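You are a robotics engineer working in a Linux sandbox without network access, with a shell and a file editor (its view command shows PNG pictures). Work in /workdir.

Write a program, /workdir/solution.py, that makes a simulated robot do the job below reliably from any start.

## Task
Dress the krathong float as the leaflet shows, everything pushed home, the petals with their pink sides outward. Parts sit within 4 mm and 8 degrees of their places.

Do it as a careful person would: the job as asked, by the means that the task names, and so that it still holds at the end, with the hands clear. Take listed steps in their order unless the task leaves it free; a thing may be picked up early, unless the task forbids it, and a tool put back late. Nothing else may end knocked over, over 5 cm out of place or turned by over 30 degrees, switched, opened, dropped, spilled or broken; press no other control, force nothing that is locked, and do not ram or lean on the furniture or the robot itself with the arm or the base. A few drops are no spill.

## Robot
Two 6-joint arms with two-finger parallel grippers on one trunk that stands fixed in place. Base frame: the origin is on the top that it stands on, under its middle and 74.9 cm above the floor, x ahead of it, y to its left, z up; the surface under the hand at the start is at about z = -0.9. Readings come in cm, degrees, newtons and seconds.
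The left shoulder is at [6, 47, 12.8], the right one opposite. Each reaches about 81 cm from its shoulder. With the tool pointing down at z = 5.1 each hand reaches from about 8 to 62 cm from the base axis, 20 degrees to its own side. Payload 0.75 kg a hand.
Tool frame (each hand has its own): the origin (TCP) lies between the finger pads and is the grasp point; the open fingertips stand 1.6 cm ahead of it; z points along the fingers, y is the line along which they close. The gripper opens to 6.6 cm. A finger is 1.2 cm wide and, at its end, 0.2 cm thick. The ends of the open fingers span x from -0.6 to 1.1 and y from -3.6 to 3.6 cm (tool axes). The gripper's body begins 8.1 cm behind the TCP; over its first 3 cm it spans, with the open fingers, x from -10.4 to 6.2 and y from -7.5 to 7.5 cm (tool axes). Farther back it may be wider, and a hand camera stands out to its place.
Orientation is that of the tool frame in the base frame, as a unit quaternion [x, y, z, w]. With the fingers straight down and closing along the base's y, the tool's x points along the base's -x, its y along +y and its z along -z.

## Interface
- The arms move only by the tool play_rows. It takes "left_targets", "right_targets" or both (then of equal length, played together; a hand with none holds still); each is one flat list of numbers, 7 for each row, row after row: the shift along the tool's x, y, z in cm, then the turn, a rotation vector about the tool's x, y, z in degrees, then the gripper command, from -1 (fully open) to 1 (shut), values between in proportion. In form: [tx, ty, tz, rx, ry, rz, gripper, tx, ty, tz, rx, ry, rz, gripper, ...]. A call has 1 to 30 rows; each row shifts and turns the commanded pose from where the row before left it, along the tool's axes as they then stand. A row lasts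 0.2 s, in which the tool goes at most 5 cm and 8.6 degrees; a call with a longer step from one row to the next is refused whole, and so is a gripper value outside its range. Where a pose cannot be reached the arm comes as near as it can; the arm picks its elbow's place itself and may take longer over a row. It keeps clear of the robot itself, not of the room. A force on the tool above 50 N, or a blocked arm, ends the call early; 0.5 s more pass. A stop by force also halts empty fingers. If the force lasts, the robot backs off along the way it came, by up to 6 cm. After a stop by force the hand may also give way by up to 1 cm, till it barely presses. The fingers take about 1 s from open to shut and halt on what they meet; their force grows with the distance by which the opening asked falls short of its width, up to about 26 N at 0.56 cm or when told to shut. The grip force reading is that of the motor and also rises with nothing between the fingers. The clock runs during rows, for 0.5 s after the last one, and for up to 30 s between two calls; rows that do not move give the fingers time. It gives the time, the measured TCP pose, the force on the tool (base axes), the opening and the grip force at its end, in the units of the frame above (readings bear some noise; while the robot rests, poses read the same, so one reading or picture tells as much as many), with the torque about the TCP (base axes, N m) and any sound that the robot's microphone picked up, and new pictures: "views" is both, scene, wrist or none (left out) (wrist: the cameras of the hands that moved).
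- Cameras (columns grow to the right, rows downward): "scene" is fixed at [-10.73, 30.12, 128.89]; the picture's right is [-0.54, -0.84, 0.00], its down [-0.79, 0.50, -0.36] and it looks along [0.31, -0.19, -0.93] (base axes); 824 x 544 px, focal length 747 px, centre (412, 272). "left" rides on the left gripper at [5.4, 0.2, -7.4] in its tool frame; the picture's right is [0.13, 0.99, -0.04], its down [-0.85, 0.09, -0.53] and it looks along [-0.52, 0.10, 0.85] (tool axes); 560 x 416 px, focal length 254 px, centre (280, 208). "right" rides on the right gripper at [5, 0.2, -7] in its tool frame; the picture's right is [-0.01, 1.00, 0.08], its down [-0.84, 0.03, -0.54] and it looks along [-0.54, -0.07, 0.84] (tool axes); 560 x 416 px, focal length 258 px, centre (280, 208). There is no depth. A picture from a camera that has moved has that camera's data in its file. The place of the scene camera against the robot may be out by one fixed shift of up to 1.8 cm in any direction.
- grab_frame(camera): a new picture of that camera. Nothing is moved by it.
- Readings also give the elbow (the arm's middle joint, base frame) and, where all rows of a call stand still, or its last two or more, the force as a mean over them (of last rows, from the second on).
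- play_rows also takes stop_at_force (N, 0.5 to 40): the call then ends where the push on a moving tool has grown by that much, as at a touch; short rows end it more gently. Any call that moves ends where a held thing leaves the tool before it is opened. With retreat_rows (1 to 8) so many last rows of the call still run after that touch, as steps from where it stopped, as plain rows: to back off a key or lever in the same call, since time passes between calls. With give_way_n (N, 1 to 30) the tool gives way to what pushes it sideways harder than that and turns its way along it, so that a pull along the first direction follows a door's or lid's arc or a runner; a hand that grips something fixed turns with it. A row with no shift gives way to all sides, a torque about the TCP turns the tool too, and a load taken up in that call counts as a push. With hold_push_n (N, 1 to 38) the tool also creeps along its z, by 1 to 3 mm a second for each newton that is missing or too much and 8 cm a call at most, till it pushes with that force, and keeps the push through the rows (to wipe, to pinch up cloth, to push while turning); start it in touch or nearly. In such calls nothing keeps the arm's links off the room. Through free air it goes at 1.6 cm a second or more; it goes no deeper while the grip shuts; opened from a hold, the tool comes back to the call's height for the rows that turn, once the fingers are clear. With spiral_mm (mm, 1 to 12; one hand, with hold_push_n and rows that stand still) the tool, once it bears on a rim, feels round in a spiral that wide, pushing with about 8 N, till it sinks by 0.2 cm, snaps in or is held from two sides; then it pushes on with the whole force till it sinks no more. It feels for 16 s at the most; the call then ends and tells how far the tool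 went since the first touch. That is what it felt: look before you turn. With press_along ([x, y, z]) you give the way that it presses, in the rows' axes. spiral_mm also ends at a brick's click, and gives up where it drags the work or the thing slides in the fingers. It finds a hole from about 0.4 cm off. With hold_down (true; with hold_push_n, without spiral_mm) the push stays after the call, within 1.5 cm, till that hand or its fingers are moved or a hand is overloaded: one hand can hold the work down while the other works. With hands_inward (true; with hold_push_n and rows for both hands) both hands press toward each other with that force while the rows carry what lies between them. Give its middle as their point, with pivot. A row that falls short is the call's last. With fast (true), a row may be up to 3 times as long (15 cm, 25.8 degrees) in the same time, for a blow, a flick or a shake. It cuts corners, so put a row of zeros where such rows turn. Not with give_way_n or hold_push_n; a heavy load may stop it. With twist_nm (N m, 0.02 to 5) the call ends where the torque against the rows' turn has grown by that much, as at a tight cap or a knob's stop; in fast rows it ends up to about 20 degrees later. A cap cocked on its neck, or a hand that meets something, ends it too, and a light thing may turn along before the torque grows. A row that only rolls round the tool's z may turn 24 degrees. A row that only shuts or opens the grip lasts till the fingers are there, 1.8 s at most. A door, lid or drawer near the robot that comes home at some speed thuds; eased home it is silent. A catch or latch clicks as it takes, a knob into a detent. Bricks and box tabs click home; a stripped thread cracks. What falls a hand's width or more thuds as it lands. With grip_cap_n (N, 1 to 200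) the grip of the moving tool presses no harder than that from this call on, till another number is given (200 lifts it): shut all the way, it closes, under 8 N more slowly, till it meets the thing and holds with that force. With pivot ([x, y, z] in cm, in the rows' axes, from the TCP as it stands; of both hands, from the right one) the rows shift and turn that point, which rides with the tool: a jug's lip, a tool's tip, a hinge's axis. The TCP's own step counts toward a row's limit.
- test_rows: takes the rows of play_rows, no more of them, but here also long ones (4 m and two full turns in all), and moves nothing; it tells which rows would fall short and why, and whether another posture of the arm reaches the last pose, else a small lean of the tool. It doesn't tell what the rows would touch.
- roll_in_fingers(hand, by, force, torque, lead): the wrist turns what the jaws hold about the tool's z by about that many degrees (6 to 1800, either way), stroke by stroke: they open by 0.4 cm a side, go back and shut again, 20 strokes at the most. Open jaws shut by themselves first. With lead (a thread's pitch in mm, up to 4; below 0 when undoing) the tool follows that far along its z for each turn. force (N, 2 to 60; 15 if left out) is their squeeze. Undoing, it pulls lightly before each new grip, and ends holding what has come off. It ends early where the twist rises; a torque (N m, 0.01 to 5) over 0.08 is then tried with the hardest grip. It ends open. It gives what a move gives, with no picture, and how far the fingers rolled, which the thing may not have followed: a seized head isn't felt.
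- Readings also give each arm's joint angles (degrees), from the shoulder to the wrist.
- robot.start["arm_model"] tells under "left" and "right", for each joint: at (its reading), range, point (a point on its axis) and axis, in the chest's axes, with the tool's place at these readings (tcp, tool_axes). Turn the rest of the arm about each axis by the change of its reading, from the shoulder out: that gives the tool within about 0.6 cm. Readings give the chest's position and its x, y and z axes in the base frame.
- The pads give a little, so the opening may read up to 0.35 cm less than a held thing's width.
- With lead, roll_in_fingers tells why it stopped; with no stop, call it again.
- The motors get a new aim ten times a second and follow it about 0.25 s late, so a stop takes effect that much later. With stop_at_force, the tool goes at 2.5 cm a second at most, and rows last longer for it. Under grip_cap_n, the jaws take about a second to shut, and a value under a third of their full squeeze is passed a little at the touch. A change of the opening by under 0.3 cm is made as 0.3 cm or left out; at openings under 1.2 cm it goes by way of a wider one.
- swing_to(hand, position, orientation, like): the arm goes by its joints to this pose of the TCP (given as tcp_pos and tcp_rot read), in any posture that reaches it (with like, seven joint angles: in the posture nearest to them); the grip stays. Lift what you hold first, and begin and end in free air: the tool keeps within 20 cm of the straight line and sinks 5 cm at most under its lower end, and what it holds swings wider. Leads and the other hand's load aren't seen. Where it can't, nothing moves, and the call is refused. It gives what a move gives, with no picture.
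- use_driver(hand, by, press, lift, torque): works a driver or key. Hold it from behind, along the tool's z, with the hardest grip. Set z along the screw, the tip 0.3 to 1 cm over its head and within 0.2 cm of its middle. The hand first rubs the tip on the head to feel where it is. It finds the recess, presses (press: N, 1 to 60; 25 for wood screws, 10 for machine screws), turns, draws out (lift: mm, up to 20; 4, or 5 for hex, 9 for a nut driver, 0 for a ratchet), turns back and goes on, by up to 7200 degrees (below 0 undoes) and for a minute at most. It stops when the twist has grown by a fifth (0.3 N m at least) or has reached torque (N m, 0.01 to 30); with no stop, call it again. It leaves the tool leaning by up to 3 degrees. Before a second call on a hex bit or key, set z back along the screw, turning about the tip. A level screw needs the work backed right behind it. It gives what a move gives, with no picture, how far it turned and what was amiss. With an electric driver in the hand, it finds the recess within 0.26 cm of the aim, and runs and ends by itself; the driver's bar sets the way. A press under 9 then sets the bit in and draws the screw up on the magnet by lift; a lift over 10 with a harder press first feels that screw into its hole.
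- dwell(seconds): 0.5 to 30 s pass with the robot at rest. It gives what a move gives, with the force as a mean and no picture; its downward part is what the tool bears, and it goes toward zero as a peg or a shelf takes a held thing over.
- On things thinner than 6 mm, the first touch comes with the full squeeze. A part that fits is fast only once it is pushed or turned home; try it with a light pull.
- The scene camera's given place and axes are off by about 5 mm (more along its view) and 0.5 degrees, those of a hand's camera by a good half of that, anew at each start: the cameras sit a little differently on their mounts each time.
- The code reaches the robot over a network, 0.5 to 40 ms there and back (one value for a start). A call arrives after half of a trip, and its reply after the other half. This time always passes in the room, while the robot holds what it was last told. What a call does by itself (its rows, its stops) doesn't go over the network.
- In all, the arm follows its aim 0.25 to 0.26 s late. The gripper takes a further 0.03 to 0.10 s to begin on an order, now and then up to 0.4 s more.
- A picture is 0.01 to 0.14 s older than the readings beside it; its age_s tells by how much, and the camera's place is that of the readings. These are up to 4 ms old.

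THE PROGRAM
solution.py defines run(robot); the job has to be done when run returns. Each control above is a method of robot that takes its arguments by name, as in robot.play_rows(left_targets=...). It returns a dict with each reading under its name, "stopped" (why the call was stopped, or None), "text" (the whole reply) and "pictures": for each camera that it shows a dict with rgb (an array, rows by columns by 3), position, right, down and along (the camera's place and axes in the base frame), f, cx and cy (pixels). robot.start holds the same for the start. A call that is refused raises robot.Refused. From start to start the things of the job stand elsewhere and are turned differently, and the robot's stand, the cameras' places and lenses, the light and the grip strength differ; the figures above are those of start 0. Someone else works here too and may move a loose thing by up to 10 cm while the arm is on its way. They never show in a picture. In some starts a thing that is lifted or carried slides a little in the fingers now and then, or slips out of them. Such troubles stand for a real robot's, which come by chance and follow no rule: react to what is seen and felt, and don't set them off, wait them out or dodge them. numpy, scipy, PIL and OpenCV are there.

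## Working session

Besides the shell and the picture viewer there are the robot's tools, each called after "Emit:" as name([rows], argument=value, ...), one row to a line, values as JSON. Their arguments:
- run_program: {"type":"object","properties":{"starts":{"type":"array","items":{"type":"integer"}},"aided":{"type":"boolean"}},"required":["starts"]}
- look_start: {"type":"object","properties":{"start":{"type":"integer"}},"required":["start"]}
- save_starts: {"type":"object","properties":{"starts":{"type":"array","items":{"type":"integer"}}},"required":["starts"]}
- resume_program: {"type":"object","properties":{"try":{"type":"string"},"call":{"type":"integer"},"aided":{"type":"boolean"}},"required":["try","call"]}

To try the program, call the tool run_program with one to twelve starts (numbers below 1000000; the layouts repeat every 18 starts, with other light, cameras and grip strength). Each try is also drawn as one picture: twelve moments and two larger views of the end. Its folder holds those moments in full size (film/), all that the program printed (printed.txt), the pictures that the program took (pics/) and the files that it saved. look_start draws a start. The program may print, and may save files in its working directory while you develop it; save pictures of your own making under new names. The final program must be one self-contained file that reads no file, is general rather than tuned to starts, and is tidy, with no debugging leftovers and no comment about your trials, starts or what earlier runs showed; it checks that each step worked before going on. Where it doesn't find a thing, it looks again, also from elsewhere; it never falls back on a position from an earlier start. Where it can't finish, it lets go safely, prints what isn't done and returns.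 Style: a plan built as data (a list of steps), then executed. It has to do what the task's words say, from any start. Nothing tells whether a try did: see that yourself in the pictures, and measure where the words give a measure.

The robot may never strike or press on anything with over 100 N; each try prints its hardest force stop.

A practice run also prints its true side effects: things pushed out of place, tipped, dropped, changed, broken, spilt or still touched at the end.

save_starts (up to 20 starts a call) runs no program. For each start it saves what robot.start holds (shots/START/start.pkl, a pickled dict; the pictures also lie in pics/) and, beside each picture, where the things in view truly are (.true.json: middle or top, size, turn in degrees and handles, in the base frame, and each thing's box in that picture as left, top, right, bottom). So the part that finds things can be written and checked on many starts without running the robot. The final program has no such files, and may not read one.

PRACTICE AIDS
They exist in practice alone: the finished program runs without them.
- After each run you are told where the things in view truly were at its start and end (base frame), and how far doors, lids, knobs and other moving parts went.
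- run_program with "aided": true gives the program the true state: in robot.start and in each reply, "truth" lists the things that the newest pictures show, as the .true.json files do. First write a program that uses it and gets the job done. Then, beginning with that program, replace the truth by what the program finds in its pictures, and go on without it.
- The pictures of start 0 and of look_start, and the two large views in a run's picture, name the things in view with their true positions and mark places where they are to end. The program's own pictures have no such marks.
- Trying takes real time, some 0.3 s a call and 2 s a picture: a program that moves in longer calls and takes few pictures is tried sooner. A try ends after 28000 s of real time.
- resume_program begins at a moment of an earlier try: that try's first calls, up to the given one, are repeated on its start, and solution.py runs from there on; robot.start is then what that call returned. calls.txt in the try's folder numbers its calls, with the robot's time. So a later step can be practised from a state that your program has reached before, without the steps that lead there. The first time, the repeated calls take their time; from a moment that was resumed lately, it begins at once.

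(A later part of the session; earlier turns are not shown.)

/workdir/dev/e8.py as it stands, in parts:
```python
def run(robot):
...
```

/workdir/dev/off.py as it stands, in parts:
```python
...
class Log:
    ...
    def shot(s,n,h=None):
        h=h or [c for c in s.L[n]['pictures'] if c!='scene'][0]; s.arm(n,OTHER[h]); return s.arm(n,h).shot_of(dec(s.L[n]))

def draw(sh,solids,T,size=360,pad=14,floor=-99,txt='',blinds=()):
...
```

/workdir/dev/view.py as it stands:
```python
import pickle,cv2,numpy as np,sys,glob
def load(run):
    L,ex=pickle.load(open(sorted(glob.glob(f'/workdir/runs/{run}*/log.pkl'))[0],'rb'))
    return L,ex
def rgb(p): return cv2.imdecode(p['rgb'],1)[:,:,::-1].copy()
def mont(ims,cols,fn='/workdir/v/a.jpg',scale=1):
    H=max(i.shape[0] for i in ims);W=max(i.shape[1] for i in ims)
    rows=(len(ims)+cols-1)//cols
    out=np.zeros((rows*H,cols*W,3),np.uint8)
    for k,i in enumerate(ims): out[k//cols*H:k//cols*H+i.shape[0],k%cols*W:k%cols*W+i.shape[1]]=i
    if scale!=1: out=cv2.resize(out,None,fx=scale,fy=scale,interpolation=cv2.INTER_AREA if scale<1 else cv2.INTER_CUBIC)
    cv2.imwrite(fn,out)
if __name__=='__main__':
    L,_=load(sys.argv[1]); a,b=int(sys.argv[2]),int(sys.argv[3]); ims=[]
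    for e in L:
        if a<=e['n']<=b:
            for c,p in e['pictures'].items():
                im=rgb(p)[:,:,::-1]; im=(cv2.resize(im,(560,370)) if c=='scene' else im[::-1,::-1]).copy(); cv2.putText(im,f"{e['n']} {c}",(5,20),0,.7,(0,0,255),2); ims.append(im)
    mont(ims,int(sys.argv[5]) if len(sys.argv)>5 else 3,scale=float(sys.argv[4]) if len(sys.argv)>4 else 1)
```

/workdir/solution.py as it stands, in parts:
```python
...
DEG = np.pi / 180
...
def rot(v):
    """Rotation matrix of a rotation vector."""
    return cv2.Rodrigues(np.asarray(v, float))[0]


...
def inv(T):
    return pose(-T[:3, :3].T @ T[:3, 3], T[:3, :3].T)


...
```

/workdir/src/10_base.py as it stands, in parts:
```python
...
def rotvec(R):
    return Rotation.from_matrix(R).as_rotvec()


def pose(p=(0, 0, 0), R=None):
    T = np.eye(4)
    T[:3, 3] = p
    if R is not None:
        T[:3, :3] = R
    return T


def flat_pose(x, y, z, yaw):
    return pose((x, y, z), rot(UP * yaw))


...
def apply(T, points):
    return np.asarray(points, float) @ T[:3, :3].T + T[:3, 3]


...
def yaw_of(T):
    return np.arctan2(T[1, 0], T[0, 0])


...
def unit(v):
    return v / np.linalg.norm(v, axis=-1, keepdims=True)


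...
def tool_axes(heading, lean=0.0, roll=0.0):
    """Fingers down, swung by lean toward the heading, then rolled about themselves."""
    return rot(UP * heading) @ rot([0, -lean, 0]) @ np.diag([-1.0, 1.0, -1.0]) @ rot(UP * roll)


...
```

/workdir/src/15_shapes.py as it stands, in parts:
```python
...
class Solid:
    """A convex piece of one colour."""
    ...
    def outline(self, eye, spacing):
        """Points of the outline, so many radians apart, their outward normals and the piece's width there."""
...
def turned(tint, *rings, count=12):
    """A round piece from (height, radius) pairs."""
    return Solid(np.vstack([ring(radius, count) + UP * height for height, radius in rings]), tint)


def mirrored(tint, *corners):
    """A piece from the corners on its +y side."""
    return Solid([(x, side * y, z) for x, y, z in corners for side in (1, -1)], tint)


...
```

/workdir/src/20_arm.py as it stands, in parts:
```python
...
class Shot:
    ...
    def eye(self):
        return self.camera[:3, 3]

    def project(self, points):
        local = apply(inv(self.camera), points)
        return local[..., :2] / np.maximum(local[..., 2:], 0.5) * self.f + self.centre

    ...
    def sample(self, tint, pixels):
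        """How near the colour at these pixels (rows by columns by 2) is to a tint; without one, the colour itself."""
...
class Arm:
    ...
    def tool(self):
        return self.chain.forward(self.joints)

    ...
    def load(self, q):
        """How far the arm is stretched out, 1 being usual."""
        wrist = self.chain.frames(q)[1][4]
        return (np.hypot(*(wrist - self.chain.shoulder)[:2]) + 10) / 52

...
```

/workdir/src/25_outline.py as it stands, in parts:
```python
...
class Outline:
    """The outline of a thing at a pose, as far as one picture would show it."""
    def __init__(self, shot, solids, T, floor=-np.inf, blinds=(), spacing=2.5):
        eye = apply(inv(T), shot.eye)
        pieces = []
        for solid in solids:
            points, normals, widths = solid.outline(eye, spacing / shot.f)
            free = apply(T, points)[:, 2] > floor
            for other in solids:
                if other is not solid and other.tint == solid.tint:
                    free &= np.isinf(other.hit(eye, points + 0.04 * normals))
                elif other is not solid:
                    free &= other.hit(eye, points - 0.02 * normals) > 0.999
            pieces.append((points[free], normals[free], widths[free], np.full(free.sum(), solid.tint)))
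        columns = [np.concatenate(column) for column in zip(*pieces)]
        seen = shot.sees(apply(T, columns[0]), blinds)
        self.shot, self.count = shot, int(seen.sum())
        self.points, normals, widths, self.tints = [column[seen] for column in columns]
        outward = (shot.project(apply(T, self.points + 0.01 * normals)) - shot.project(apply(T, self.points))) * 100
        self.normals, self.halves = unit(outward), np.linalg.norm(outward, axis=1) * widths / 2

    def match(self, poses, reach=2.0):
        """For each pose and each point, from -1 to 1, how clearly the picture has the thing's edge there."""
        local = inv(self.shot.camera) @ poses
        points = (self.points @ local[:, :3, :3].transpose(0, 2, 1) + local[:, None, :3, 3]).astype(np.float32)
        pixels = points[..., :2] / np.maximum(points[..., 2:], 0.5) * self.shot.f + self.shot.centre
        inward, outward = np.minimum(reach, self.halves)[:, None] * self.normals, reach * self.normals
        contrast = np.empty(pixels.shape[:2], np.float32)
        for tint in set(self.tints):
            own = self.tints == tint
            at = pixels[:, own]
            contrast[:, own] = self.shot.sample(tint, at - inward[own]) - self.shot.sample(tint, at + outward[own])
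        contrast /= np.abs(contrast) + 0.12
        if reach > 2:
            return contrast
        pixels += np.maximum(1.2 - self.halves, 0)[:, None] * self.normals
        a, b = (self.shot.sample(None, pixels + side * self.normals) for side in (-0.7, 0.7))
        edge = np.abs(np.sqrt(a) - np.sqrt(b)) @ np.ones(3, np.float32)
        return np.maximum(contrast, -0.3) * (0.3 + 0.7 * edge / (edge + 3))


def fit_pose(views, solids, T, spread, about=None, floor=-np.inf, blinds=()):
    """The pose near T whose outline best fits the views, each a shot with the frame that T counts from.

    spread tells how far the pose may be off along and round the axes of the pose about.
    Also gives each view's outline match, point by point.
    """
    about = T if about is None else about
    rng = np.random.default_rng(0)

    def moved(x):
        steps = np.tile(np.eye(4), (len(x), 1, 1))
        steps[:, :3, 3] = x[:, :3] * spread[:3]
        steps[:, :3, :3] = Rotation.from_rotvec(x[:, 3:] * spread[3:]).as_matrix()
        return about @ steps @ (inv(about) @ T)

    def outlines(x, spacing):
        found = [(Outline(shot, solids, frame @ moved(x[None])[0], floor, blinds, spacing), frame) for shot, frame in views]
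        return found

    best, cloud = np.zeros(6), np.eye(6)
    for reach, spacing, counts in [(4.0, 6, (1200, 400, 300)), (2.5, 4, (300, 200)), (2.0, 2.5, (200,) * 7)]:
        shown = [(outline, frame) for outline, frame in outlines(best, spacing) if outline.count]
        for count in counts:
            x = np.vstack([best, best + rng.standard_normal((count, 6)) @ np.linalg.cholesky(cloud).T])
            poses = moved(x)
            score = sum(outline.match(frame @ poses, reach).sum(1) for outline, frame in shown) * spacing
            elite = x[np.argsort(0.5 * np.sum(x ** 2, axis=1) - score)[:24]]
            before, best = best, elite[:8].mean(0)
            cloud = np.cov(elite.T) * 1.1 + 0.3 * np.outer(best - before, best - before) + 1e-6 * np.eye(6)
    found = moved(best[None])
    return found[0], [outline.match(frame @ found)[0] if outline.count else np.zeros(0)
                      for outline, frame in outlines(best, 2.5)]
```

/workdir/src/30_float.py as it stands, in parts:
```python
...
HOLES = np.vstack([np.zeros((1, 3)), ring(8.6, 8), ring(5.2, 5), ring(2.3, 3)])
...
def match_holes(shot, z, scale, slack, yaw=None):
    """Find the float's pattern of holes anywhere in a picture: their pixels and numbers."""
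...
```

```bash
cd /workdir && time python dev/b10.py 011_start0 011_start1 012_start108
```

```text
011_start0 23
  ['none'] 0.138 [] []
  ['gain'] 0.122 [ 0.11  0.41 -0.01  0.13  0.26  0.  ] [ 0.85  1.33  0.15 -0.21  0.    0.02]
  ['flex'] 0.136 [-0.    0.38  1.12 -0.19 -0.64 -0.16] [ 0.    1.1   0.66  0.81  0.36 -0.04]
  ['dir'] 0.114 [ 0.03  0.03 -0.03 -0.   -0.01 -0.25] [-0.    0.08 -0.16 -0.18 -0.18  0.27]
  ['tsign'] 0.128 [ 0.   -0.05  0.12  0.18  0.1  -0.12] [ 0.   -0.2   0.46  0.29  0.01 -0.08]
  ['sin'] 0.106
  ['none', 'base'] 0.116 [-0.01  2.14  0.08 -0.78 -0.47  0.04] [ 0.01 -2.14 -0.08  2.13 -3.32 -0.08]
  ['none', 'pp'] 0.137 [-0.   -0.   -0.    0.04 -0.06 -0.05] [ 0.   -0.   -0.   -0.1  -0.09  0.18]
  ['flex', 'dir', 'tsign'] 0.088
011_start1 23
  ['none'] 0.171 [] []
  ['gain'] 0.151 [-0.05  0.14  0.22 -0.37  0.09  0.01] [-0.08  0.48  0.51  0.42  0.27  0.02]
  ['flex'] 0.159 [-0.   -0.17 -0.09  0.4  -0.26 -0.75] [ 0.   -0.06 -1.46 -0.7   0.34  1.86]
  ['dir'] 0.144 [-0.12 -0.03  0.04 -0.13  0.13 -0.05] [-0.03 -0.06 -0.12  0.12 -0.12 -0.12]
  ['tsign'] 0.175 [-0.    0.12 -0.11  0.07 -0.03 -0.04] [-0.   -0.07 -0.26 -0.18 -0.02  0.21]
  ['sin'] 0.128
  ['none', 'base'] 0.118 [-0.03 -0.49 -0.03  1.42 -0.09 -0.04] [ 0.03  0.49  0.03  1.02  2.09 -0.04]
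  ['none', 'pp'] 0.173 [ 0.    0.   -0.    0.22 -0.21 -0.7 ] [ 0.   -0.   -0.    0.12 -0.21  0.08]
  ['flex', 'dir', 'tsign'] 0.119
012_start108 22
  ['none'] 0.153 [] []
  ['gain'] 0.116 [-0.04  0.15 -0.31  0.03 -0.19  0.03] [ 0.68  1.4   0.   -0.12  0.04 -0.02]
  ['flex'] 0.12 [-0.    0.69  0.11  0.11  0.15  1.21] [-0.    2.32  1.14  0.27  0.14 -0.75]
  ['dir'] 0.114 [-0.02 -0.05 -0.13 -0.23 -0.15 -0.06] [-0.08  0.05 -0.27 -0.3  -0.16 -0.04]
  ['tsign'] 0.148 [ 0.    0.04 -0.08  0.07 -0.04  0.1 ] [-0.   -0.1   0.21  0.1   0.01  0.15]
  ['sin'] 0.088
  ['none', 'base'] 0.134 [-0.01  2.48 -0.28 -0.93 -0.55  0.04] [ 0.01 -2.48  0.28  0.96 -3.13 -0.07]
  ['none', 'pp'] 0.154 [-0.   -0.   -0.   -0.    0.01 -0.32] [ 0.    0.   -0.    0.09  0.38  0.17]
  ['flex', 'dir', 'tsign'] 0.098
real	0m44.167s
user	1m2.704s
sys	0m0.072s
```

```bash
cd /workdir
python - <<'E'
s=open('/workdir/src/25_outline.py').read()
s=s.replace("""        self.normals, self.halves = unit(outward), np.linalg.norm(outward, axis=1) * widths / 2
""","""        zoom = np.linalg.norm(outward, axis=1)
        self.normals, self.halves = unit(outward), zoom * widths / 2
        self.weights = spacing * 12 / zoom * np.where(self.points[:, 2] < 1.8, 3, 1)
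""")
s=s.replace("outline.match(frame @ poses, reach).sum(1) for outline, frame in shown) * spacing","outline.match(frame @ poses, reach) @ outline.weights for outline, frame in shown)")
s=s.replace("""        found = [(Outline(shot, solids, frame @ moved(x[None])[0], floor, blinds, spacing), frame) for shot, frame in views]
        return found
""","""        at = moved(x[None])[0]
        return [(Outline(shot, solids, frame @ at, floor, blinds, spacing), frame) for shot, frame in views]
""")
open('/workdir/src/25_outline.py','w').write(s)
E
cat > dev/b11.py <<'E'
exec(open('/workdir/dev/off.py').read())
from types import SimpleNamespace as NS
def sc(so,s): return [Solid(x.corners*s,x.tint) for x in so]
def petal(p):
    p=NS(**p); f=p.b+p.e; mid=[(p.b,p.w2,p.h2),(f,p.w2,p.h2),(p.c2,0,p.h2)]
    return [mirrored('green',(p.b,p.w0,p.h0),(f,p.w0,p.h0),(p.c,.65,p.h0),(p.b,p.w1,p.h1),(f,p.w1,p.h1),(p.c,1.1,3.7),*mid),
            mirrored('green',*mid,(p.x3,p.w3,p.h3),(p.x3+p.e3,p.w3,p.h3)),
            mirrored('pink',*[(x,y,z) for x in (p.c+.01,p.c+.1) for y,z in ((p.pw0,p.h0),(p.pw1,p.ph1),(0,p.ph2))]),
            mirrored('tan',*[(x,p.tw,z) for x in (-p.tt,p.tt) for z in (0,2.05)])]
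def marigold(p):
    p=NS(**p); a=np.linspace(-1.3,1.3,7)
    return [turned('orange',*zip(p.hc+p.rz*np.sin(a),p.r*np.cos(a))),turned('green',(p.g0,p.r0),(p.g1,p.r1)),turned('tan',(0,.03),(p.t,p.rt),(2.1,p.rt))]
def candle(p):
    p=NS(**p); return [turned('yellow',(0,p.r0),(p.h0,p.r),(p.h1,p.r),(p.h2,p.r2))]
def incense(p):
    p=NS(**p); return [turned('purple',(p.h,p.r),(17,p.r)),turned('red',(0,.03),(p.t,p.r0),(p.h,p.r0))]
CFG={'petal':(petal,dict(w0=1.9,h0=2.0,w1=2.78,h1=4.12,w2=2.2,h2=6.28,w3=.1,h3=9.7,b=-.42,e=.19,c=.4,c2=.35,x3=1.15,e3=.25,pw0=.42,pw1=.81,ph1=3.54,ph2=5.16,tw=.57,tt=.15),(0,5),5,35,90),
 'marigold':(marigold,dict(hc=3.8,rz=1.55,r=1.7,g0=2.0,r0=.3,g1=2.7,r1=.55,t=.4,rt=.18),(3,),3.8,25,0),
 'candle':(candle,dict(r0=.5,h0=.15,r=.6,h1=9.2,h2=10,r2=.15),(2,),8,30,0),'incense':(incense,dict(h=5.5,r=.23,t=.3,r0=.125),(1,6),12,25,0)}
def reg(g,sh):
    top,s=g.ex['top'],g.ex['s']; px,ho=match_holes(sh,top[2,3],s,.5,yaw_of(top))
    if len(ho)<6: return None
    P=apply(top,HOLES[ho]*s); C=sh.camera.copy()
    def f(x): sh.camera=C@pose(x[:3],rot(x[3:])); return np.r_[(sh.project(P)-px).ravel()/.15,x/[.15,.15,.15,.005,.005,.005]]
    f(least_squares(f,np.zeros(6),loss='soft_l1').x); D=sh.camera@inv(C); sh.tool=D@sh.tool; return D
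ims=[]
for kind in sys.argv[2:]:
  make,p,runs,hh,lean,hd=CFG[kind]; groups=[]
  for r in runs:
    g=Log(f'011_start{r}'); s=g.ex['s']; hold=inv(pose([0,0,hh*s],tool_axes(hd*DEG,lean*DEG))); Dw=reg(g,g.shot(g.ex['marks'][0][2]))
    for name,h,n in g.ex['marks']:
        a,b=g.shot(n-1),g.shot(n); ok=reg(g,a) is not None; b.camera=Dw@b.camera
        if ok: groups.append(dict(V=[(a,a.tool),(b,a.tool)],hold=hold,s=s,n=(r,n)))
  def refit(show):
    for G in groups:
        G['T'],m=fit_pose(G['V'],sc(make(p),G['s']),G['hold'],np.array([.3,.15,.3,.04,.1,.04]),np.eye(4)); D=inv(G['hold'])@G['T']
        if show: print(G['n'],D[:3,3],rotvec(D[:3,:3])/DEG,np.array([x.mean() for x in m]),[len(x) for x in m])
  def total(p):
    tot=0; so=make(p)
    for G in groups:
        for sh,F in G['V']:
            o=Outline(sh,sc(so,G['s']),F@G['T'],spacing=1.0); tot+=o.match((F@G['T'])[None]).mean()
    return tot/2/len(groups)
  if sys.argv[1]=='fit':
   for st in (.05,.03,.02):
    refit(0); cur=total(p)
    for k in p:
        for sg in (1,-1,2,-2):
            q=dict(p); q[k]+=sg*st; v=total(q)
            if v>cur+.0003: p,cur=q,v
   print(kind,cur,{k:round(v,2) for k,v in p.items()},flush=True)
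  refit(1)
  ims+=[draw(sh,sc(make(p),G['s']),F@G['T']) for G in groups[1::3][:2] for sh,F in G['V']]
mont(ims,4)
E
time python dev/b11.py fit petal marigold candle incense
```

```text
petal 0.5065232 {'w0': 1.95, 'h0': 2.01, 'w1': 2.69, 'h1': 4.12, 'w2': 2.17, 'h2': 6.18, 'w3': 0.25, 'h3': 9.75, 'b': -0.42, 'e': 0.19, 'c': 0.45, 'c2': 0.5, 'x3': 0.98, 'e3': 0.16, 'pw0': 0.5, 'pw1': 0.86, 'ph1': 3.54, 'ph2': 5.12, 'tw': 0.54, 'tt': 0.18}
(0, 72) [0.12 0.05 0.11] [ 0.78 -1.36  0.17] [0.46 0.54] [228, 81]
(0, 75) [0.11 0.04 0.1 ] [ 0.77 -1.32 -0.05] [0.43 0.58] [233, 86]
(0, 78) [0.12 0.07 0.12] [ 0.82 -0.66 -0.93] [0.39 0.57] [228, 86]
(0, 81) [ 0.08 -0.01  0.11] [-0.18 -0.48 -0.74] [0.48 0.58] [216, 78]
(5, 63) [0.03 0.1  0.18] [ 3.54 -0.1  -1.67] [0.44 0.59] [175, 80]
(5, 66) [-0.03 -0.16  0.1 ] [-0.37 -0.02 -0.19] [0.39 0.58] [195, 92]
marigold 0.4908903 {'hc': 3.8, 'rz': 1.45, 'r': 1.63, 'g0': 2.0, 'r0': 0.3, 'g1': 2.83, 'r1': 0.55, 't': 0.48, 'rt': 0.18}
(3, 75) [-0.62 -0.16 -0.08] [-3.1  -1.15  0.56] [0.54 0.43] [90, 26]
(3, 78) [-0.6  -0.17 -0.07] [-4.26 -1.51  0.3 ] [0.56 0.45] [87, 40]
(3, 84) [-0.58 -0.2  -0.19] [-3.51  0.48  1.03] [0.47 0.44] [92, 17]
candle 0.41256395 {'r0': 0.53, 'h0': 0.15, 'r': 0.6, 'h1': 9.39, 'h2': 10.18, 'r2': 0.32}
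(2, 64) [-0.27 -0.1   0.26] [-0.39 -0.1   0.97] [0.44 0.45] [152, 64]
(2, 73) [-0.25 -0.05  0.14] [0.25 0.44 1.17] [0.42 0.43] [148, 60]
(2, 76) [-0.19 -0.09  0.04] [-1.04 -0.53  4.2 ] [0.32 0.42] [153, 52]
incense 0.5713663 {'h': 5.23, 'r': 0.2, 't': 0.3, 'r0': 0.12}
(1, 66) [0.66 0.04 0.45] [ 0.2  -1.05 -0.25] [0.57 0.67] [197, 118]
(1, 75) [0.69 0.04 0.46] [ 0.29 -1.28 -0.42] [0.36 0.61] [212, 109]
(1, 78) [0.69 0.03 0.57] [ 0.19 -1.53 -0.02] [0.44 0.67] [224, 70]
(6, 63) [-0.34  0.04  0.08] [ 0.07  1.47 -0.82] [0.61 0.58] [262, 110]
(6, 66) [-0.35  0.03  0.08] [0.1  1.74 0.83] [0.57 0.54] [203, 139]
(6, 72) [-0.32  0.02  0.24] [-0.02  1.01 -0.  ] [0.58 0.64] [258, 92]
(6, 75) [-0.32  0.02  0.19] [-0.1   1.   -0.54] [0.54 0.63] [253, 91]
real	0m19.411s
user	0m19.440s
sys	0m0.164s
```

View /workdir/v/a.jpg

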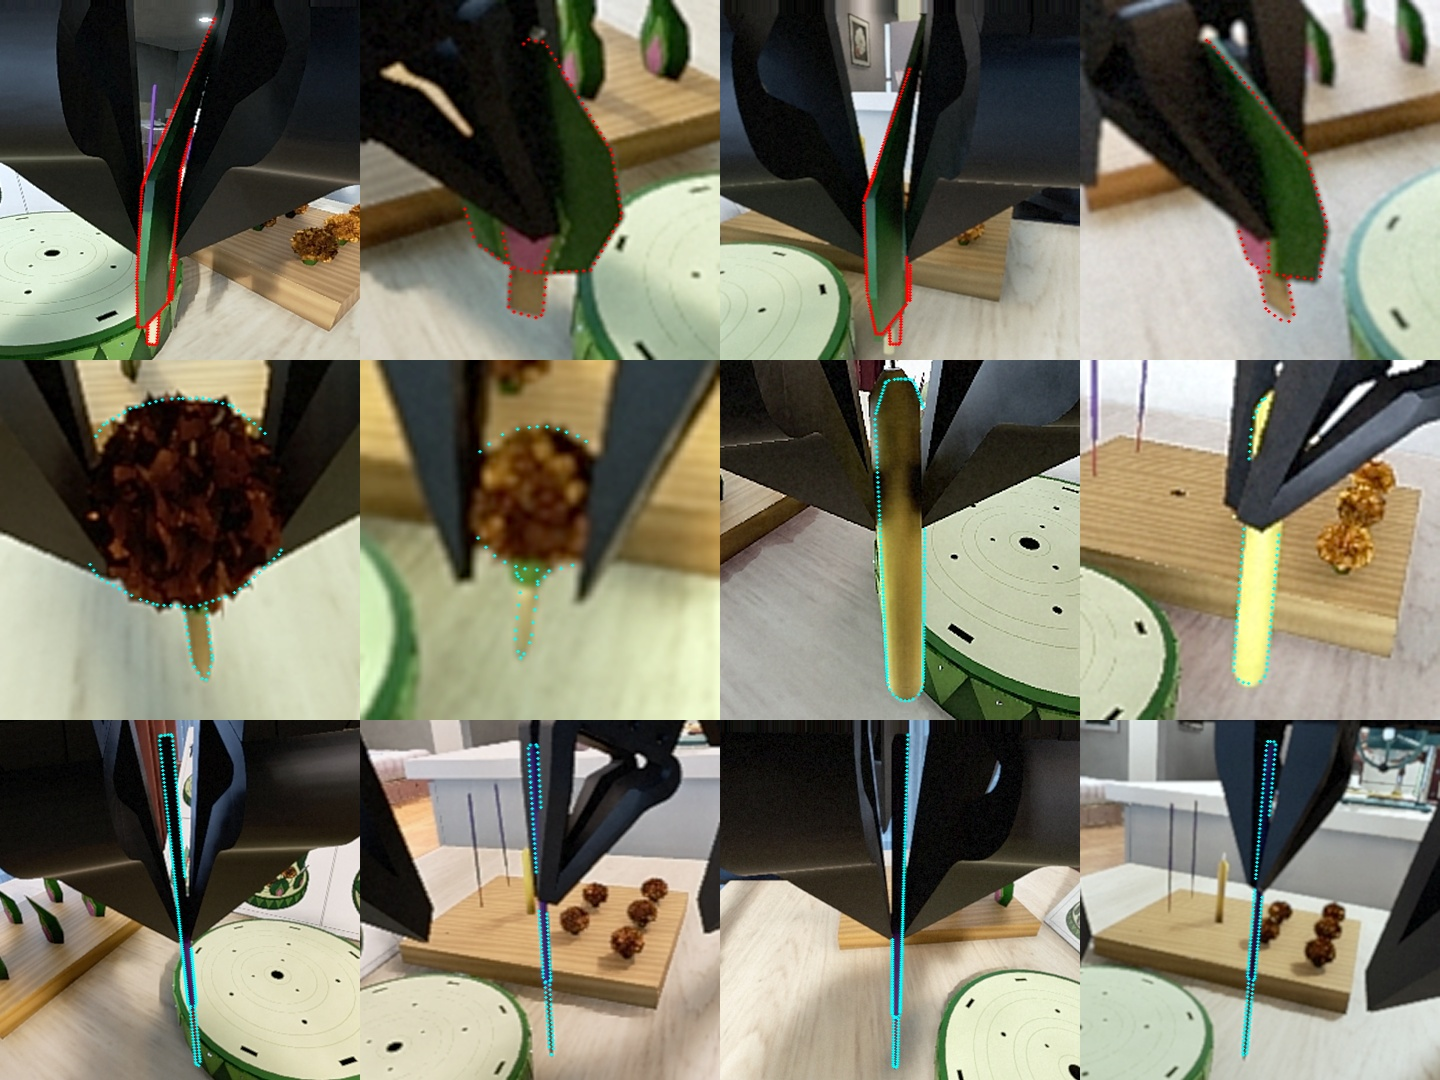

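```bash
cd /workdir && python - <<'E'
s=open('/workdir/src/25_outline.py').read()
s=s.replace("""        if reach > 2:
            return contrast
        pixels += np.maximum(1.2 - self.halves, 0)[:, None] * self.normals
        a, b = (self.shot.sample(None, pixels + side * self.normals) for side in (-0.7, 0.7))
        edge = np.abs(np.sqrt(a) - np.sqrt(b)) @ np.ones(3, np.float32)
        return np.maximum(contrast, -0.3) * (0.3 + 0.7 * edge / (edge + 3))
""","""        span = reach - 1.2
        pixels += np.maximum(span + 0.4 - self.halves, 0)[:, None] * self.normals
        a, b = (self.shot.sample(None, pixels + side * self.normals) for side in (-span, span))
        edge = np.abs(np.sqrt(a) - np.sqrt(b)) @ np.ones(3, np.float32)
        return 0.25 * contrast + (0.3 + 0.45 * np.maximum(contrast, -0.3)) * edge / (edge + 3)
""")
a=s.index("    best, cloud = np.zeros(6)"); b=s.index("    found = moved(best[None])")
s=s[:a]+'''    def climb(best):
        cloud = np.eye(6)
        for reach, spacing, counts in [(4.0, 6, (900, 300, 300)), (2.8, 4, (300, 200)), (2.0, 2.5, (200,) * 7)]:
            shown = [(outline, frame) for outline, frame in outlines(best, spacing) if outline.count]
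            for count in counts:
                x = np.vstack([best, best + rng.standard_normal((count, 6)) @ np.linalg.cholesky(cloud).T])
                poses = moved(x)
                cost = 0.5 * np.sum(x ** 2, axis=1)
                for outline, frame in shown:
                    cost -= outline.match(frame @ poses, reach) @ outline.weights
                elite = x[np.argsort(cost)[:24]]
                before, best = best, elite[:8].mean(0)
                cloud = np.cov(elite.T) * 1.2 + 0.3 * np.outer(best - before, best - before) + 1e-6 * np.eye(6)
            cloud *= 2
        return cost.min(), best

    best = min((climb(np.zeros(6)) for _ in range(runs)), key=lambda run: run[0])[1]
'''+s[b:]
s=s.replace("floor=-np.inf, blinds=()):\n    \"\"\"The pose","floor=-np.inf, blinds=(), runs=1):\n    \"\"\"The pose")
open('/workdir/src/25_outline.py','w').write(s)
E
sed -i "s/.04,.1,.04\]),np.eye(4))/.04,.1,.04]),np.eye(4),runs=3)/" dev/b11.py
sed -i "s/  ims+=\[draw.*/  ims+=[draw(sh,sc(make(p),G['s']),F@G['T'],700)[:,170:530] for G in groups[1::3][:2] for sh,F in G['V']]/" dev/b11.py
time python dev/b11.py fit marigold candle incense;python dev/b11.py fit petal
```

```text
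marigold 0.52511847 {'hc': 3.8, 'rz': 1.47, 'r': 1.6, 'g0': 2.02, 'r0': 0.33, 'g1': 2.78, 'r1': 0.66, 't': 0.4, 'rt': 0.18}
(3, 75) [-0.6  -0.17 -0.09] [-3.79 -1.24  0.04] [0.6  0.43] [92, 26]
(3, 78) [-0.55 -0.17 -0.11] [-4.03 -1.68  0.4 ] [0.59 0.5 ] [86, 40]
(3, 84) [-0.55 -0.21 -0.18] [-3.48 -0.24  1.41] [0.51 0.48] [90, 18]
candle 0.4726627 {'r0': 0.53, 'h0': 0.2, 'r': 0.6, 'h1': 9.26, 'h2': 9.84, 'r2': 0.1}
(2, 64) [-0.22 -0.11  0.11] [-0.86 -0.32  0.25] [0.46 0.48] [146, 64]
(2, 73) [-0.24 -0.07  0.14] [-0.81  0.22 -0.06] [0.47 0.5 ] [146, 55]
(2, 76) [-0.21  0.02  0.13] [ 0.13 -0.34  2.04] [0.4 0.5] [145, 52]
incense 0.62022734 {'h': 5.23, 'r': 0.2, 't': 0.37, 'r0': 0.12}
(1, 66) [0.66 0.04 0.44] [ 0.19 -1.12 -0.16] [0.62 0.69] [196, 118]
(1, 75) [0.69 0.03 0.44] [ 0.18 -1.24  0.03] [0.44 0.63] [214, 109]
(1, 78) [0.7  0.03 0.48] [ 0.17 -1.51  0.29] [0.53 0.7 ] [225, 69]
(6, 63) [-0.34  0.04 -0.  ] [ 0.07  1.46 -0.64] [0.65 0.62] [261, 110]
(6, 66) [-0.34  0.04  0.06] [ 0.1   1.41 -0.76] [0.6  0.57] [203, 137]
(6, 72) [-0.32  0.03  0.08] [-0.    1.03 -0.14] [0.64 0.68] [260, 91]
(6, 75) [-0.32  0.03  0.14] [-0.03  0.86 -0.04] [0.6  0.68] [253, 93]
petal 0.5577685 {'w0': 1.97, 'h0': 1.92, 'w1': 2.73, 'h1': 4.12, 'w2': 2.2, 'h2': 6.18, 'w3': 0.15, 'h3': 9.92, 'b': -0.42, 'e': 0.19, 'c': 0.43, 'c2': 0.61, 'x3': 0.97, 'e3': 0.1, 'pw0': 0.52, 'pw1': 0.84, 'ph1': 3.59, 'ph2': 5.16, 'tw': 0.55, 'tt': 0.18}
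(0, 72) [0.13 0.05 0.19] [ 0.39 -0.79 -1.13] [0.55 0.54] [174, 83]
(0, 75) [0.11 0.03 0.14] [ 0.93 -0.58 -1.1 ] [0.52 0.6 ] [177, 90]
(0, 78) [0.11 0.07 0.15] [ 0.75 -0.58 -0.86] [0.55 0.6 ] [178, 86]
(0, 81) [0.07 0.02 0.18] [ 0.46 -0.15 -0.99] [0.55 0.59] [173, 79]
(5, 63) [0.02 0.1  0.25] [ 4.31  0.18 -1.6 ] [0.49 0.61] [179, 77]
(5, 66) [-0.16 -0.2   0.02] [0.78 0.86 1.46] [0.42 0.64] [182, 95]
real	0m13.722s
user	0m13.763s
sys	0m0.136s
```

View /workdir/v/a.jpg

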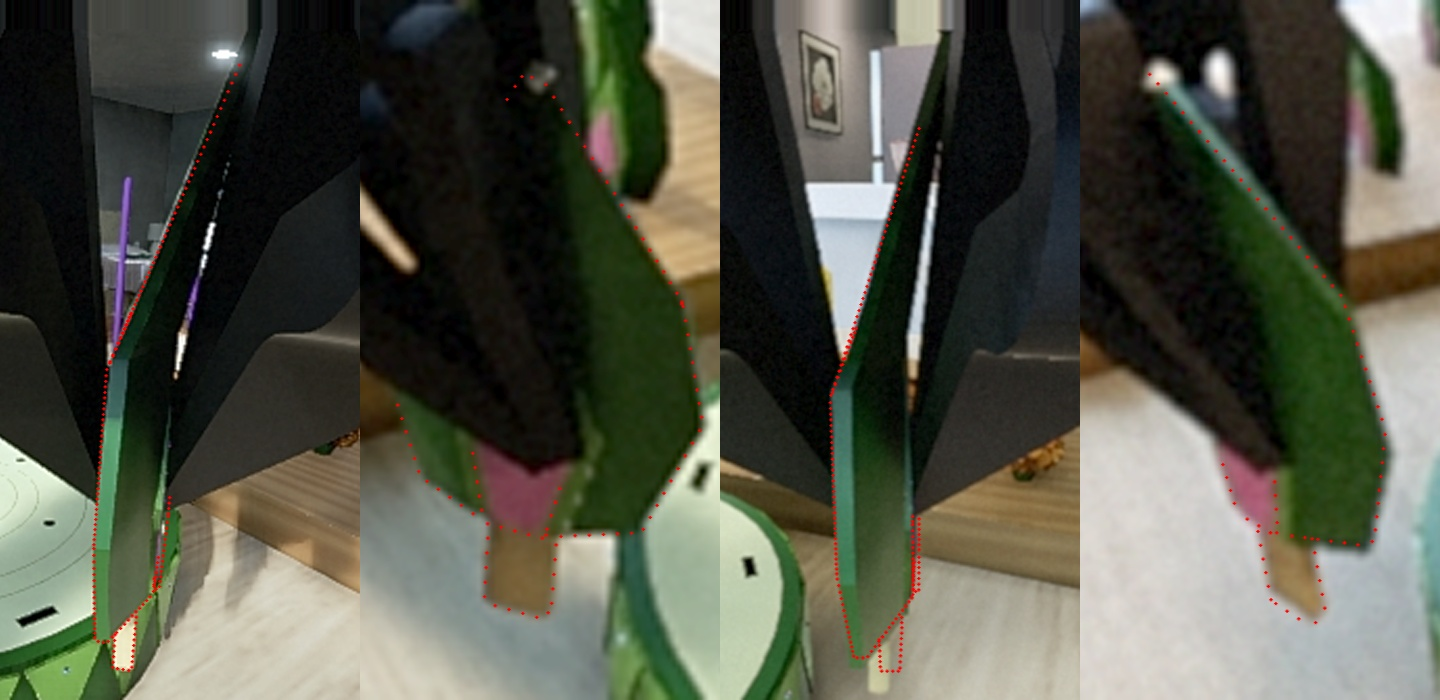

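```bash
cd /workdir && python - <<'E'
import json,glob
for k in range(18):
    th=json.load(open(glob.glob(f'shots/{k}/pics/*scene*.true.json')[0]))['things']; d={}
    for t in th: d.setdefault(t['name'].split()[-1],set()).add(tuple(t['size']))
    print(k,{n:[(s[0],s[2]) for s in v] for n,v in d.items()})
E
cat > dev/b12.py <<'E'
import sys; sys.argv=['','x']
exec(open('/workdir/dev/b11.py').read().split('ims=[]')[0])
make,p,runs,hh,lean,hd=CFG['petal']
g=Log('011_start5'); s=g.ex['s']; print(s); hold=inv(pose([0,0,hh*s],tool_axes(hd*DEG,lean*DEG))); Dw=reg(g,g.shot(g.ex['marks'][0][2])); ims=[]
for name,h,n in g.ex['marks'][:3]:
    a,b=g.shot(n-1),g.shot(n); reg(g,a); b.camera=Dw@b.camera
    for V in ([(a,a.tool)],[(b,a.tool)]):
        T,m=fit_pose(V,sc(make(p),s),hold,np.array([.3,.15,.3,.04,.1,.04]),np.eye(4),runs=4); D=inv(hold)@T; print(n,D[:3,3],rotvec(D[:3,:3])/DEG,np.array([x.mean() for x in m]))
        ims.append(draw(V[0][0],sc(make(p),s),a.tool@T,600)[:,170:430])
    t=min(g.L[n]['truth'],key=lambda t:np.linalg.norm(t['centre']-a.tool[:3,3])); print(t,apply(inv(a.tool@hold),t['centre']))
mont(ims,6)
E
python dev/b12.py
```

```text
0 {'float': [(19.9, 4.0)], 'marigold': [(3.5, 5.3)], 'petal': [(5.6, 10.0)], 'candle': [(1.2, 10.7)], 'stick': [(0.5, 17.0)]}
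1 {'float': [(18.4, 3.7)], 'marigold': [(3.2, 4.9)], 'petal': [(5.2, 9.2)], 'candle': [(1.1, 9.9)], 'stick': [(0.4, 15.8)]}
2 {'float': [(18.9, 3.8)], 'marigold': [(3.3, 5.0)], 'petal': [(5.3, 9.4)], 'candle': [(1.1, 10.1)], 'stick': [(0.5, 16.2)]}
3 {'float': [(19.2, 3.8)], 'marigold': [(3.4, 5.1)], 'petal': [(5.4, 9.6)], 'stick': [(0.5, 16.4)]}
4 {'float': [(19.1, 3.8)], 'marigold': [(3.4, 5.1)], 'petal': [(5.4, 9.6)], 'candle': [(1.1, 10.3)], 'stick': [(0.5, 16.4)]}
5 {'float': [(19.4, 3.9)], 'marigold': [(3.4, 5.2)], 'petal': [(5.4, 9.7)], 'candle': [(1.2, 10.4)], 'stick': [(0.5, 16.6)]}
6 {'float': [(19.6, 3.9)], 'marigold': [(3.4, 5.2)], 'petal': [(5.5, 9.8)], 'candle': [(1.2, 10.5)], 'stick': [(0.5, 16.8)]}
7 {'float': [(19.4, 3.9)], 'marigold': [(3.4, 5.2)], 'petal': [(5.4, 9.7)], 'candle': [(1.2, 10.4)], 'stick': [(0.5, 16.6)]}
8 {'float': [(18.6, 3.7)], 'marigold': [(3.3, 4.9)], 'petal': [(5.2, 9.3)], 'stick': [(0.4, 15.9)]}
9 {'float': [(18.5, 3.7)], 'marigold': [(3.2, 4.9)], 'petal': [(5.2, 9.3)], 'candle': [(1.1, 9.9)], 'stick': [(0.4, 15.8)]}
10 {'float': [(19.2, 3.9)], 'marigold': [(3.4, 5.1)], 'petal': [(5.4, 9.6)], 'candle': [(1.2, 10.3)], 'stick': [(0.5, 16.5)]}
11 {'float': [(19.4, 3.9)], 'marigold': [(3.4, 5.2)], 'petal': [(5.5, 9.7)], 'candle': [(1.2, 10.4)], 'stick': [(0.5, 16.7)]}
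12 {'float': [(19.3, 3.9)], 'marigold': [(3.4, 5.1)], 'petal': [(5.4, 9.7)], 'candle': [(1.2, 10.3)], 'stick': [(0.5, 16.5)]}
13 {'float': [(18.7, 3.7)], 'marigold': [(3.3, 5.0)], 'petal': [(5.2, 9.3)], 'candle': [(1.1, 10.0)], 'stick': [(0.4, 16.0)]}
14 {'float': [(19.1, 3.8)], 'marigold': [(3.3, 5.1)], 'petal': [(5.4, 9.6)], 'candle': [(1.1, 10.2)], 'stick': [(0.5, 16.3)]}
15 {'float': [(18.6, 3.7)], 'marigold': [(3.3, 4.9)], 'petal': [(5.2, 9.3)], 'candle': [(1.1, 10.0)], 'stick': [(0.4, 15.9)]}
16 {'float': [(19.5, 3.9)], 'marigold': [(3.4, 5.2)], 'petal': [(5.5, 9.8)], 'candle': [(1.2, 10.5)], 'stick': [(0.5, 16.7)]}
17 {'float': [(18.9, 3.8)], 'marigold': [(3.3, 5.0)], 'petal': [(5.3, 9.4)], 'candle': [(1.1, 10.1)], 'stick': [(0.5, 16.2)]}
0.9747151680389539
63 [0.12 0.06 0.14] [ 4.24 -1.03 -1.21] [0.47]
63 [-0.1  -0.12  0.16] [-0.15  0.37 -4.33] [0.63]
{'name': 'folded leaf petal', 'centre': [21.9, -4.6, 11.1], 'size': [5.4, 1.8, 9.7], 'yaw': -72.0, 'tilt': 1, 'foot_top_z': [6.1, 16.1]} [-0.36  0.02  4.89]
66 [-0.09 -0.33  0.12] [0.53 0.68 1.12] [0.35]
66 [-0.18 -0.23 -0.01] [-0.43  1.01  0.38] [0.62]
{'name': 'folded leaf petal', 'centre': [22.2, -4.3, 11.4], 'size': [5.4, 1.8, 9.7], 'yaw': -41.0, 'tilt': 0, 'foot_top_z': [6.4, 16.4]} [-0.37  0.14  4.84]
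69 [-0.09 -0.46  0.28] [1.36 1.76 0.47] [0.39]
69 [-0.31 -0.25 -0.15] [-0.4   2.4   1.59] [0.67]
{'name': 'folded leaf petal', 'centre': [21.6, -5.0, 11.4], 'size': [5.4, 1.8, 9.7], 'yaw': -11.0, 'tilt': 0, 'foot_top_z': [6.4, 16.5]} [0.13 0.03 4.76]
```

View /workdir/v/a.jpg

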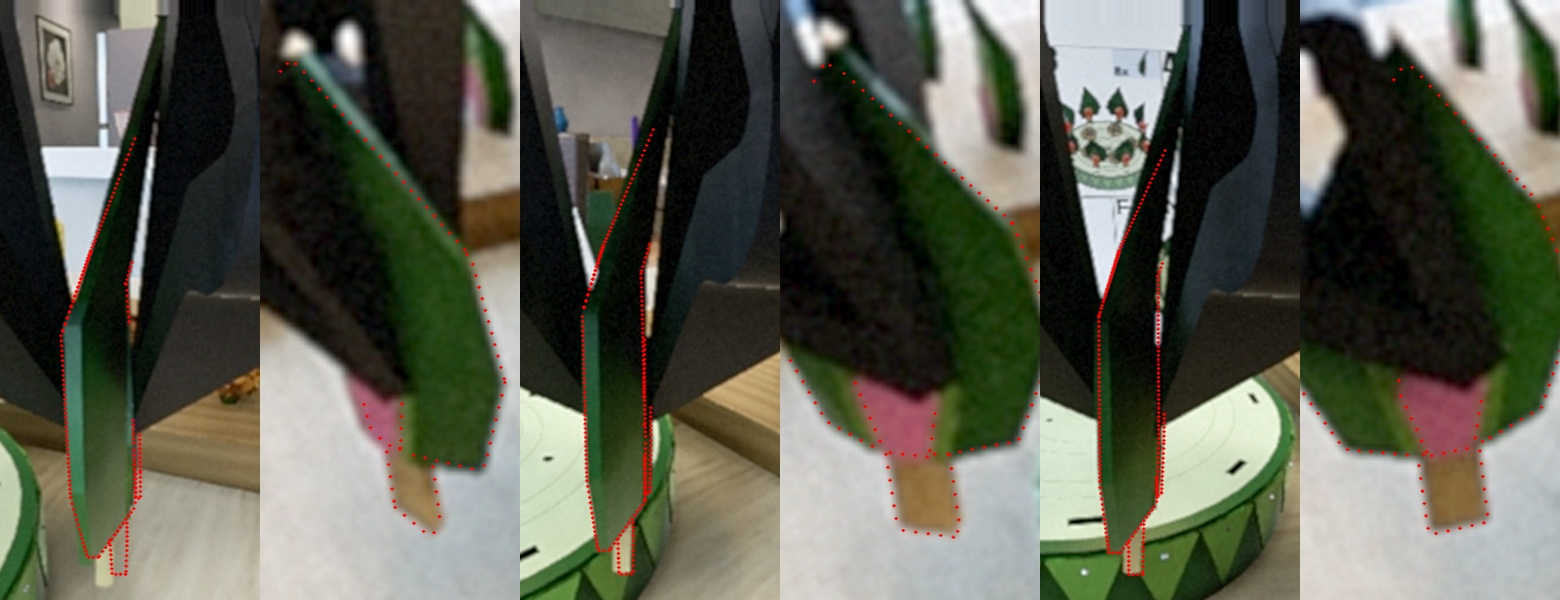

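```bash
cd /workdir && python - <<'E'
s=open('/workdir/src/25_outline.py').read()
s=s.replace("""        return 0.25 * contrast + (0.3 + 0.45 * np.maximum(contrast, -0.3)) * edge / (edge + 3)
""","""        return 0.15 * contrast + (0.5 + 0.35 * contrast) * edge / (edge + np.where(self.tints == "tan", 1.2, 3))
""")
open('/workdir/src/25_outline.py','w').write(s)
E
cat > dev/b13.py <<'E'
import sys; sys.argv=['','x']
exec(open('/workdir/dev/b11.py').read().split('ims=[]')[0])
make,p,runs,hh,lean,hd=CFG['petal']; p['c']=.36; p['c2']=.3; groups=[]
for r in (0,5):
    g=Log(f'011_start{r}'); s=g.ex['s']; hold=inv(pose([0,0,hh*s],tool_axes(hd*DEG,lean*DEG))); Dw=reg(g,g.shot(g.ex['marks'][0][2])); V=[]; pairs=[]
    for name,h,n in g.ex['marks']:
        a,b=g.shot(n-1),g.shot(n); ok=reg(g,a); b.camera=Dw@b.camera; V.append((a,a.tool)); pairs.append([(a,a.tool),(b,a.tool)])
        if ok is not None: V.append((b,a.tool))
        else: groups.append(dict(V=[(b,a.tool)],T=hold,s=s,floor=-99,bl=[]))
    groups.append(dict(V=V,T=hold,s=s,floor=-99,bl=[],pairs=pairs,hold=hold))
for run in ('012_start108','012_start116'):
    g=Log(run); s=g.ex['s']; ts=[t for t in g.L[0]['truth'] if 'petal' in t['name']]; t=min(ts,key=lambda t:np.linalg.norm(np.array(t['centre'])-[25,22,5]))
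    V=[(g.shot(n,h),np.eye(4)) for name,h,n in g.ex['marks'] if name=='orbit' and h=='left']
    PT=lambda t: flat_pose(*t['centre'][:2],t['foot_top_z'][0],(t['yaw']-90)*DEG)@pose([-.55,0,0])
    bl=[(so,PT(o)) for o in ts if o is not t for so in sc(make(p),s)[:2]]; fl=t['foot_top_z'][0]+1.9*s
    T,m=fit_pose(V,sc(make(p),s),PT(t),np.array([.3,.3,.2,.01,.01,.05]),floor=fl,blinds=bl)
    for v in V:
        T1,_=fit_pose([v],sc(make(p),s),T,np.array([.05,.05,.05,1e-4,1e-4,1e-4]),floor=fl,blinds=bl); v[0].camera[:3,3]-=(T1-T)[:3,3]
    groups.append(dict(V=V,T=T,s=s,floor=T[2,3]+1.85*s,bl=bl))
def total(p):
    tot=[]; so=make(p)
    for G in groups:
        so2=sc(so,G['s'])
        for sh,F in G['V']:
            o=Outline(sh,so2,F@G['T'],G['floor'],G['bl'],1.0); tot.append(o.match((F@G['T'])[None]).mean())
    return np.mean(tot)
for st in (.05,.03,.02,.02):
    for G in groups: G['T']=fit_pose(G['V'],sc(make(p),G['s']),G['T'],np.array([.15,.15,.15,.02,.02,.02]),None,G['floor'],G['bl'],2)[0]
    cur=total(p)
    for k in p:
        for sg in (1,-1):
            q=dict(p); q[k]+=sg*st; v=total(q)
            if v>cur+.0001: p,cur=q,v; break
print(cur,{k:round(v,2) for k,v in p.items()}); ims=[]
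for G in groups:
    for V in G.get('pairs',[]):
        T,m=fit_pose(V,sc(make(p),G['s']),G['hold'],np.array([.3,.12,.3,.025,.08,.025]),np.eye(4),runs=3); D=inv(G['T'])@T; print(D[:3,3],rotvec(D[:3,:3])/DEG,np.array([x.mean() for x in m]))
    if 'pairs' in G: ims+=[draw(sh,sc(make(p),G['s']),F@G['T'],700)[:,170:530] for sh,F in G['pairs'][0]]
mont(ims,4)
E
time python dev/b13.py
```

```text
0.5801478211305867 {'w0': 1.92, 'h0': 1.99, 'w1': 2.73, 'h1': 4.12, 'w2': 2.18, 'h2': 6.28, 'w3': 0.1, 'h3': 9.7, 'b': -0.42, 'e': 0.19, 'c': 0.44, 'c2': 0.42, 'x3': 1.05, 'e3': 0.2, 'pw0': 0.47, 'pw1': 0.85, 'ph1': 3.56, 'ph2': 5.16, 'tw': 0.54, 'tt': 0.17}
[ 0.02  0.   -0.01] [-0.17 -0.56  0.55] [0.55 0.56]
[ 0.01 -0.02  0.01] [ 0.05 -0.41  0.45] [0.5  0.62]
[0.01 0.03 0.  ] [ 0.17 -0.11  0.01] [0.47 0.6 ]
[-0.03  0.01  0.02] [0.74 0.31 0.06] [0.53 0.56]
[-0.05 -0.08  0.06] [0.75 0.36 0.72] [0.54 0.54]
[0.2  0.27 0.18] [ 2.24 -1.3  -2.63] [0.41 0.64]
[ 0.    0.02 -0.03] [-0.31 -0.19  0.14] [0.38 0.66]
[ 0.    0.01 -0.03] [ 0.25  0.23 -0.29] [0.39 0.69]
[0.16 0.33 0.12] [ 5.41 -1.01 -1.82] [0.44 0.53]
[ 0.02  0.04 -0.01] [-0.35 -0.21 -0.21] [0.48 0.52]
real	0m28.089s
user	0m27.980s
sys	0m0.288s
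```

View /workdir/v/a.jpg

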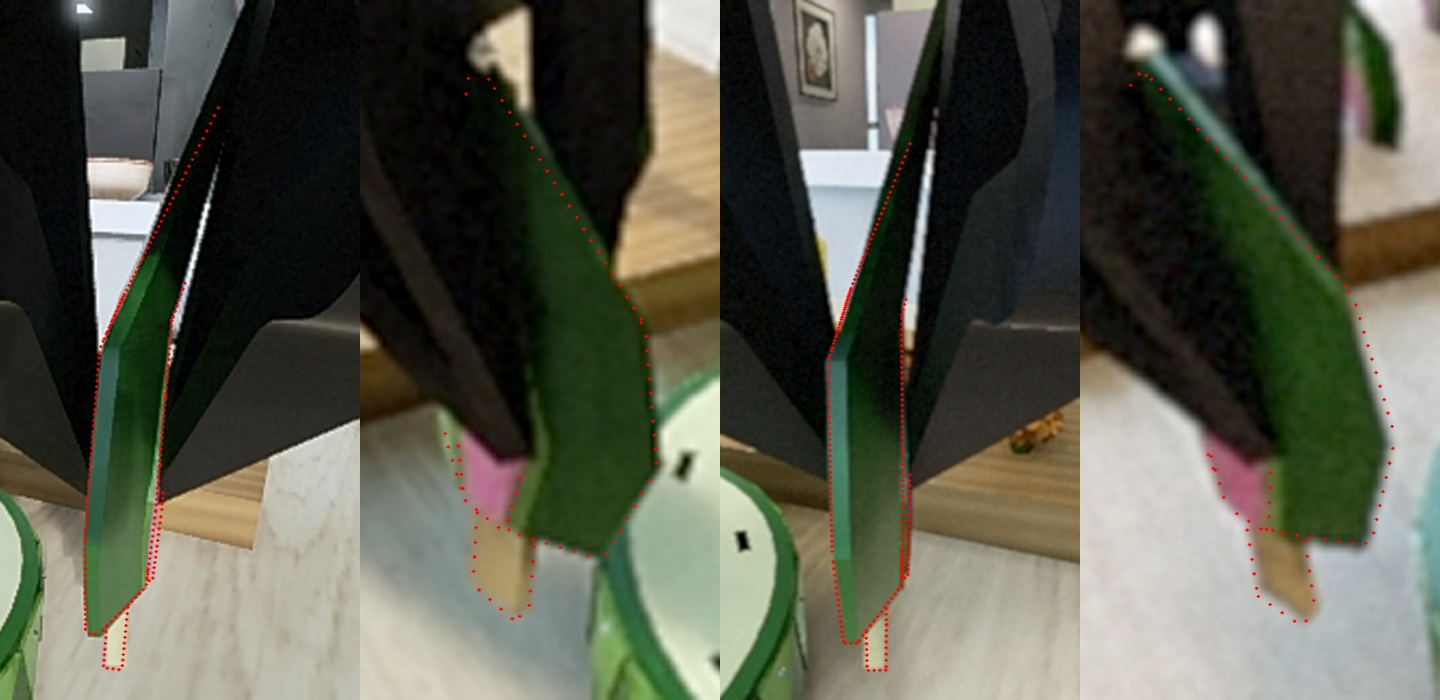

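```bash
cd /workdir && cat > dev/b14.py <<'E'
import sys,time; sys.argv=['','x']
exec(open('/workdir/dev/b11.py').read().split('ims=[]')[0])
make,p,runs,hh,lean,hd=CFG['petal']; p={'w0': 1.9, 'h0': 2., 'w1': 2.75, 'h1': 4.12, 'w2': 2.18, 'h2': 6.28, 'w3': 0.1, 'h3': 9.8, 'b': -0.42, 'e': 0.19, 'c': 0.42, 'c2': 0.42, 'x3': 1.15, 'e3': 0.2, 'pw0': 0.45, 'pw1': 0.83, 'ph1': 3.56, 'ph2': 5.16, 'tw': 0.55, 'tt': 0.17}
g=Log(f'011_start5'); s=g.ex['s']; hold=inv(pose([0,0,hh*s],tool_axes(hd*DEG,lean*DEG))); Dw=reg(g,g.shot(g.ex['marks'][0][2])); V=[]; pairs=[]; so=sc(make(p),s)
for name,h,n in g.ex['marks']:
    a,b=g.shot(n-1),g.shot(n); ok=reg(g,a); b.camera=Dw@b.camera; pairs.append([(a,a.tool),(b,a.tool)])
SP=np.array([.3,.12,.3,.025,.08,.025])
T0,_=fit_pose(pairs[1],so,hold,SP,np.eye(4),runs=5); D=T0@inv(hold); print(D[:3,3],rotvec(D[:3,:3])/DEG); ims=[]
for V in (pairs[0],pairs[3]):
    T1,_=fit_pose(V,so,hold,SP,np.eye(4),runs=3); D=T1@inv(hold); print(D[:3,3],rotvec(D[:3,:3])/DEG)
    for reach in (4,2.8,2):
        print(reach,[o.match(F@np.array([T0,T1]),reach)@o.weights for T in (T0,T1) for sh,F in V for o in [Outline(sh,so,F@T)]])
E
python dev/b14.py
```

```text
[ 0.15  0.07 -0.12] [-1.23  0.24 -0.65]
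[ 0.04 -0.01 -0.24] [ 0.87 -2.64  0.81]
4 [array([127.49, 134.58]), array([195.94, 192.75]), array([103.22, 108.11]), array([206.13, 202.14])]
2.8 [array([109.87, 121.55]), array([186.25, 184.74]), array([84.92, 95.7 ]), array([195.62, 193.89])]
2 [array([81.25, 97.36]), array([159.3 , 161.18]), array([60.79, 76.99]), array([167.01, 169.59])]
[ 0.26 -0.02 -0.32] [ 0.32 -5.97  0.6 ]
4 [array([138.67, 133.46]), array([187.22, 199.69]), array([135.09, 135.59]), array([170.81, 180.3 ])]
2.8 [array([125.1 , 120.66]), array([163.62, 187.86]), array([116.01, 123.75]), array([144.56, 169.16])]
2 [array([97.15, 96.3 ]), array([135.34, 157.77]), array([ 86.05, 102.14]), array([119.05, 143.84])]
```

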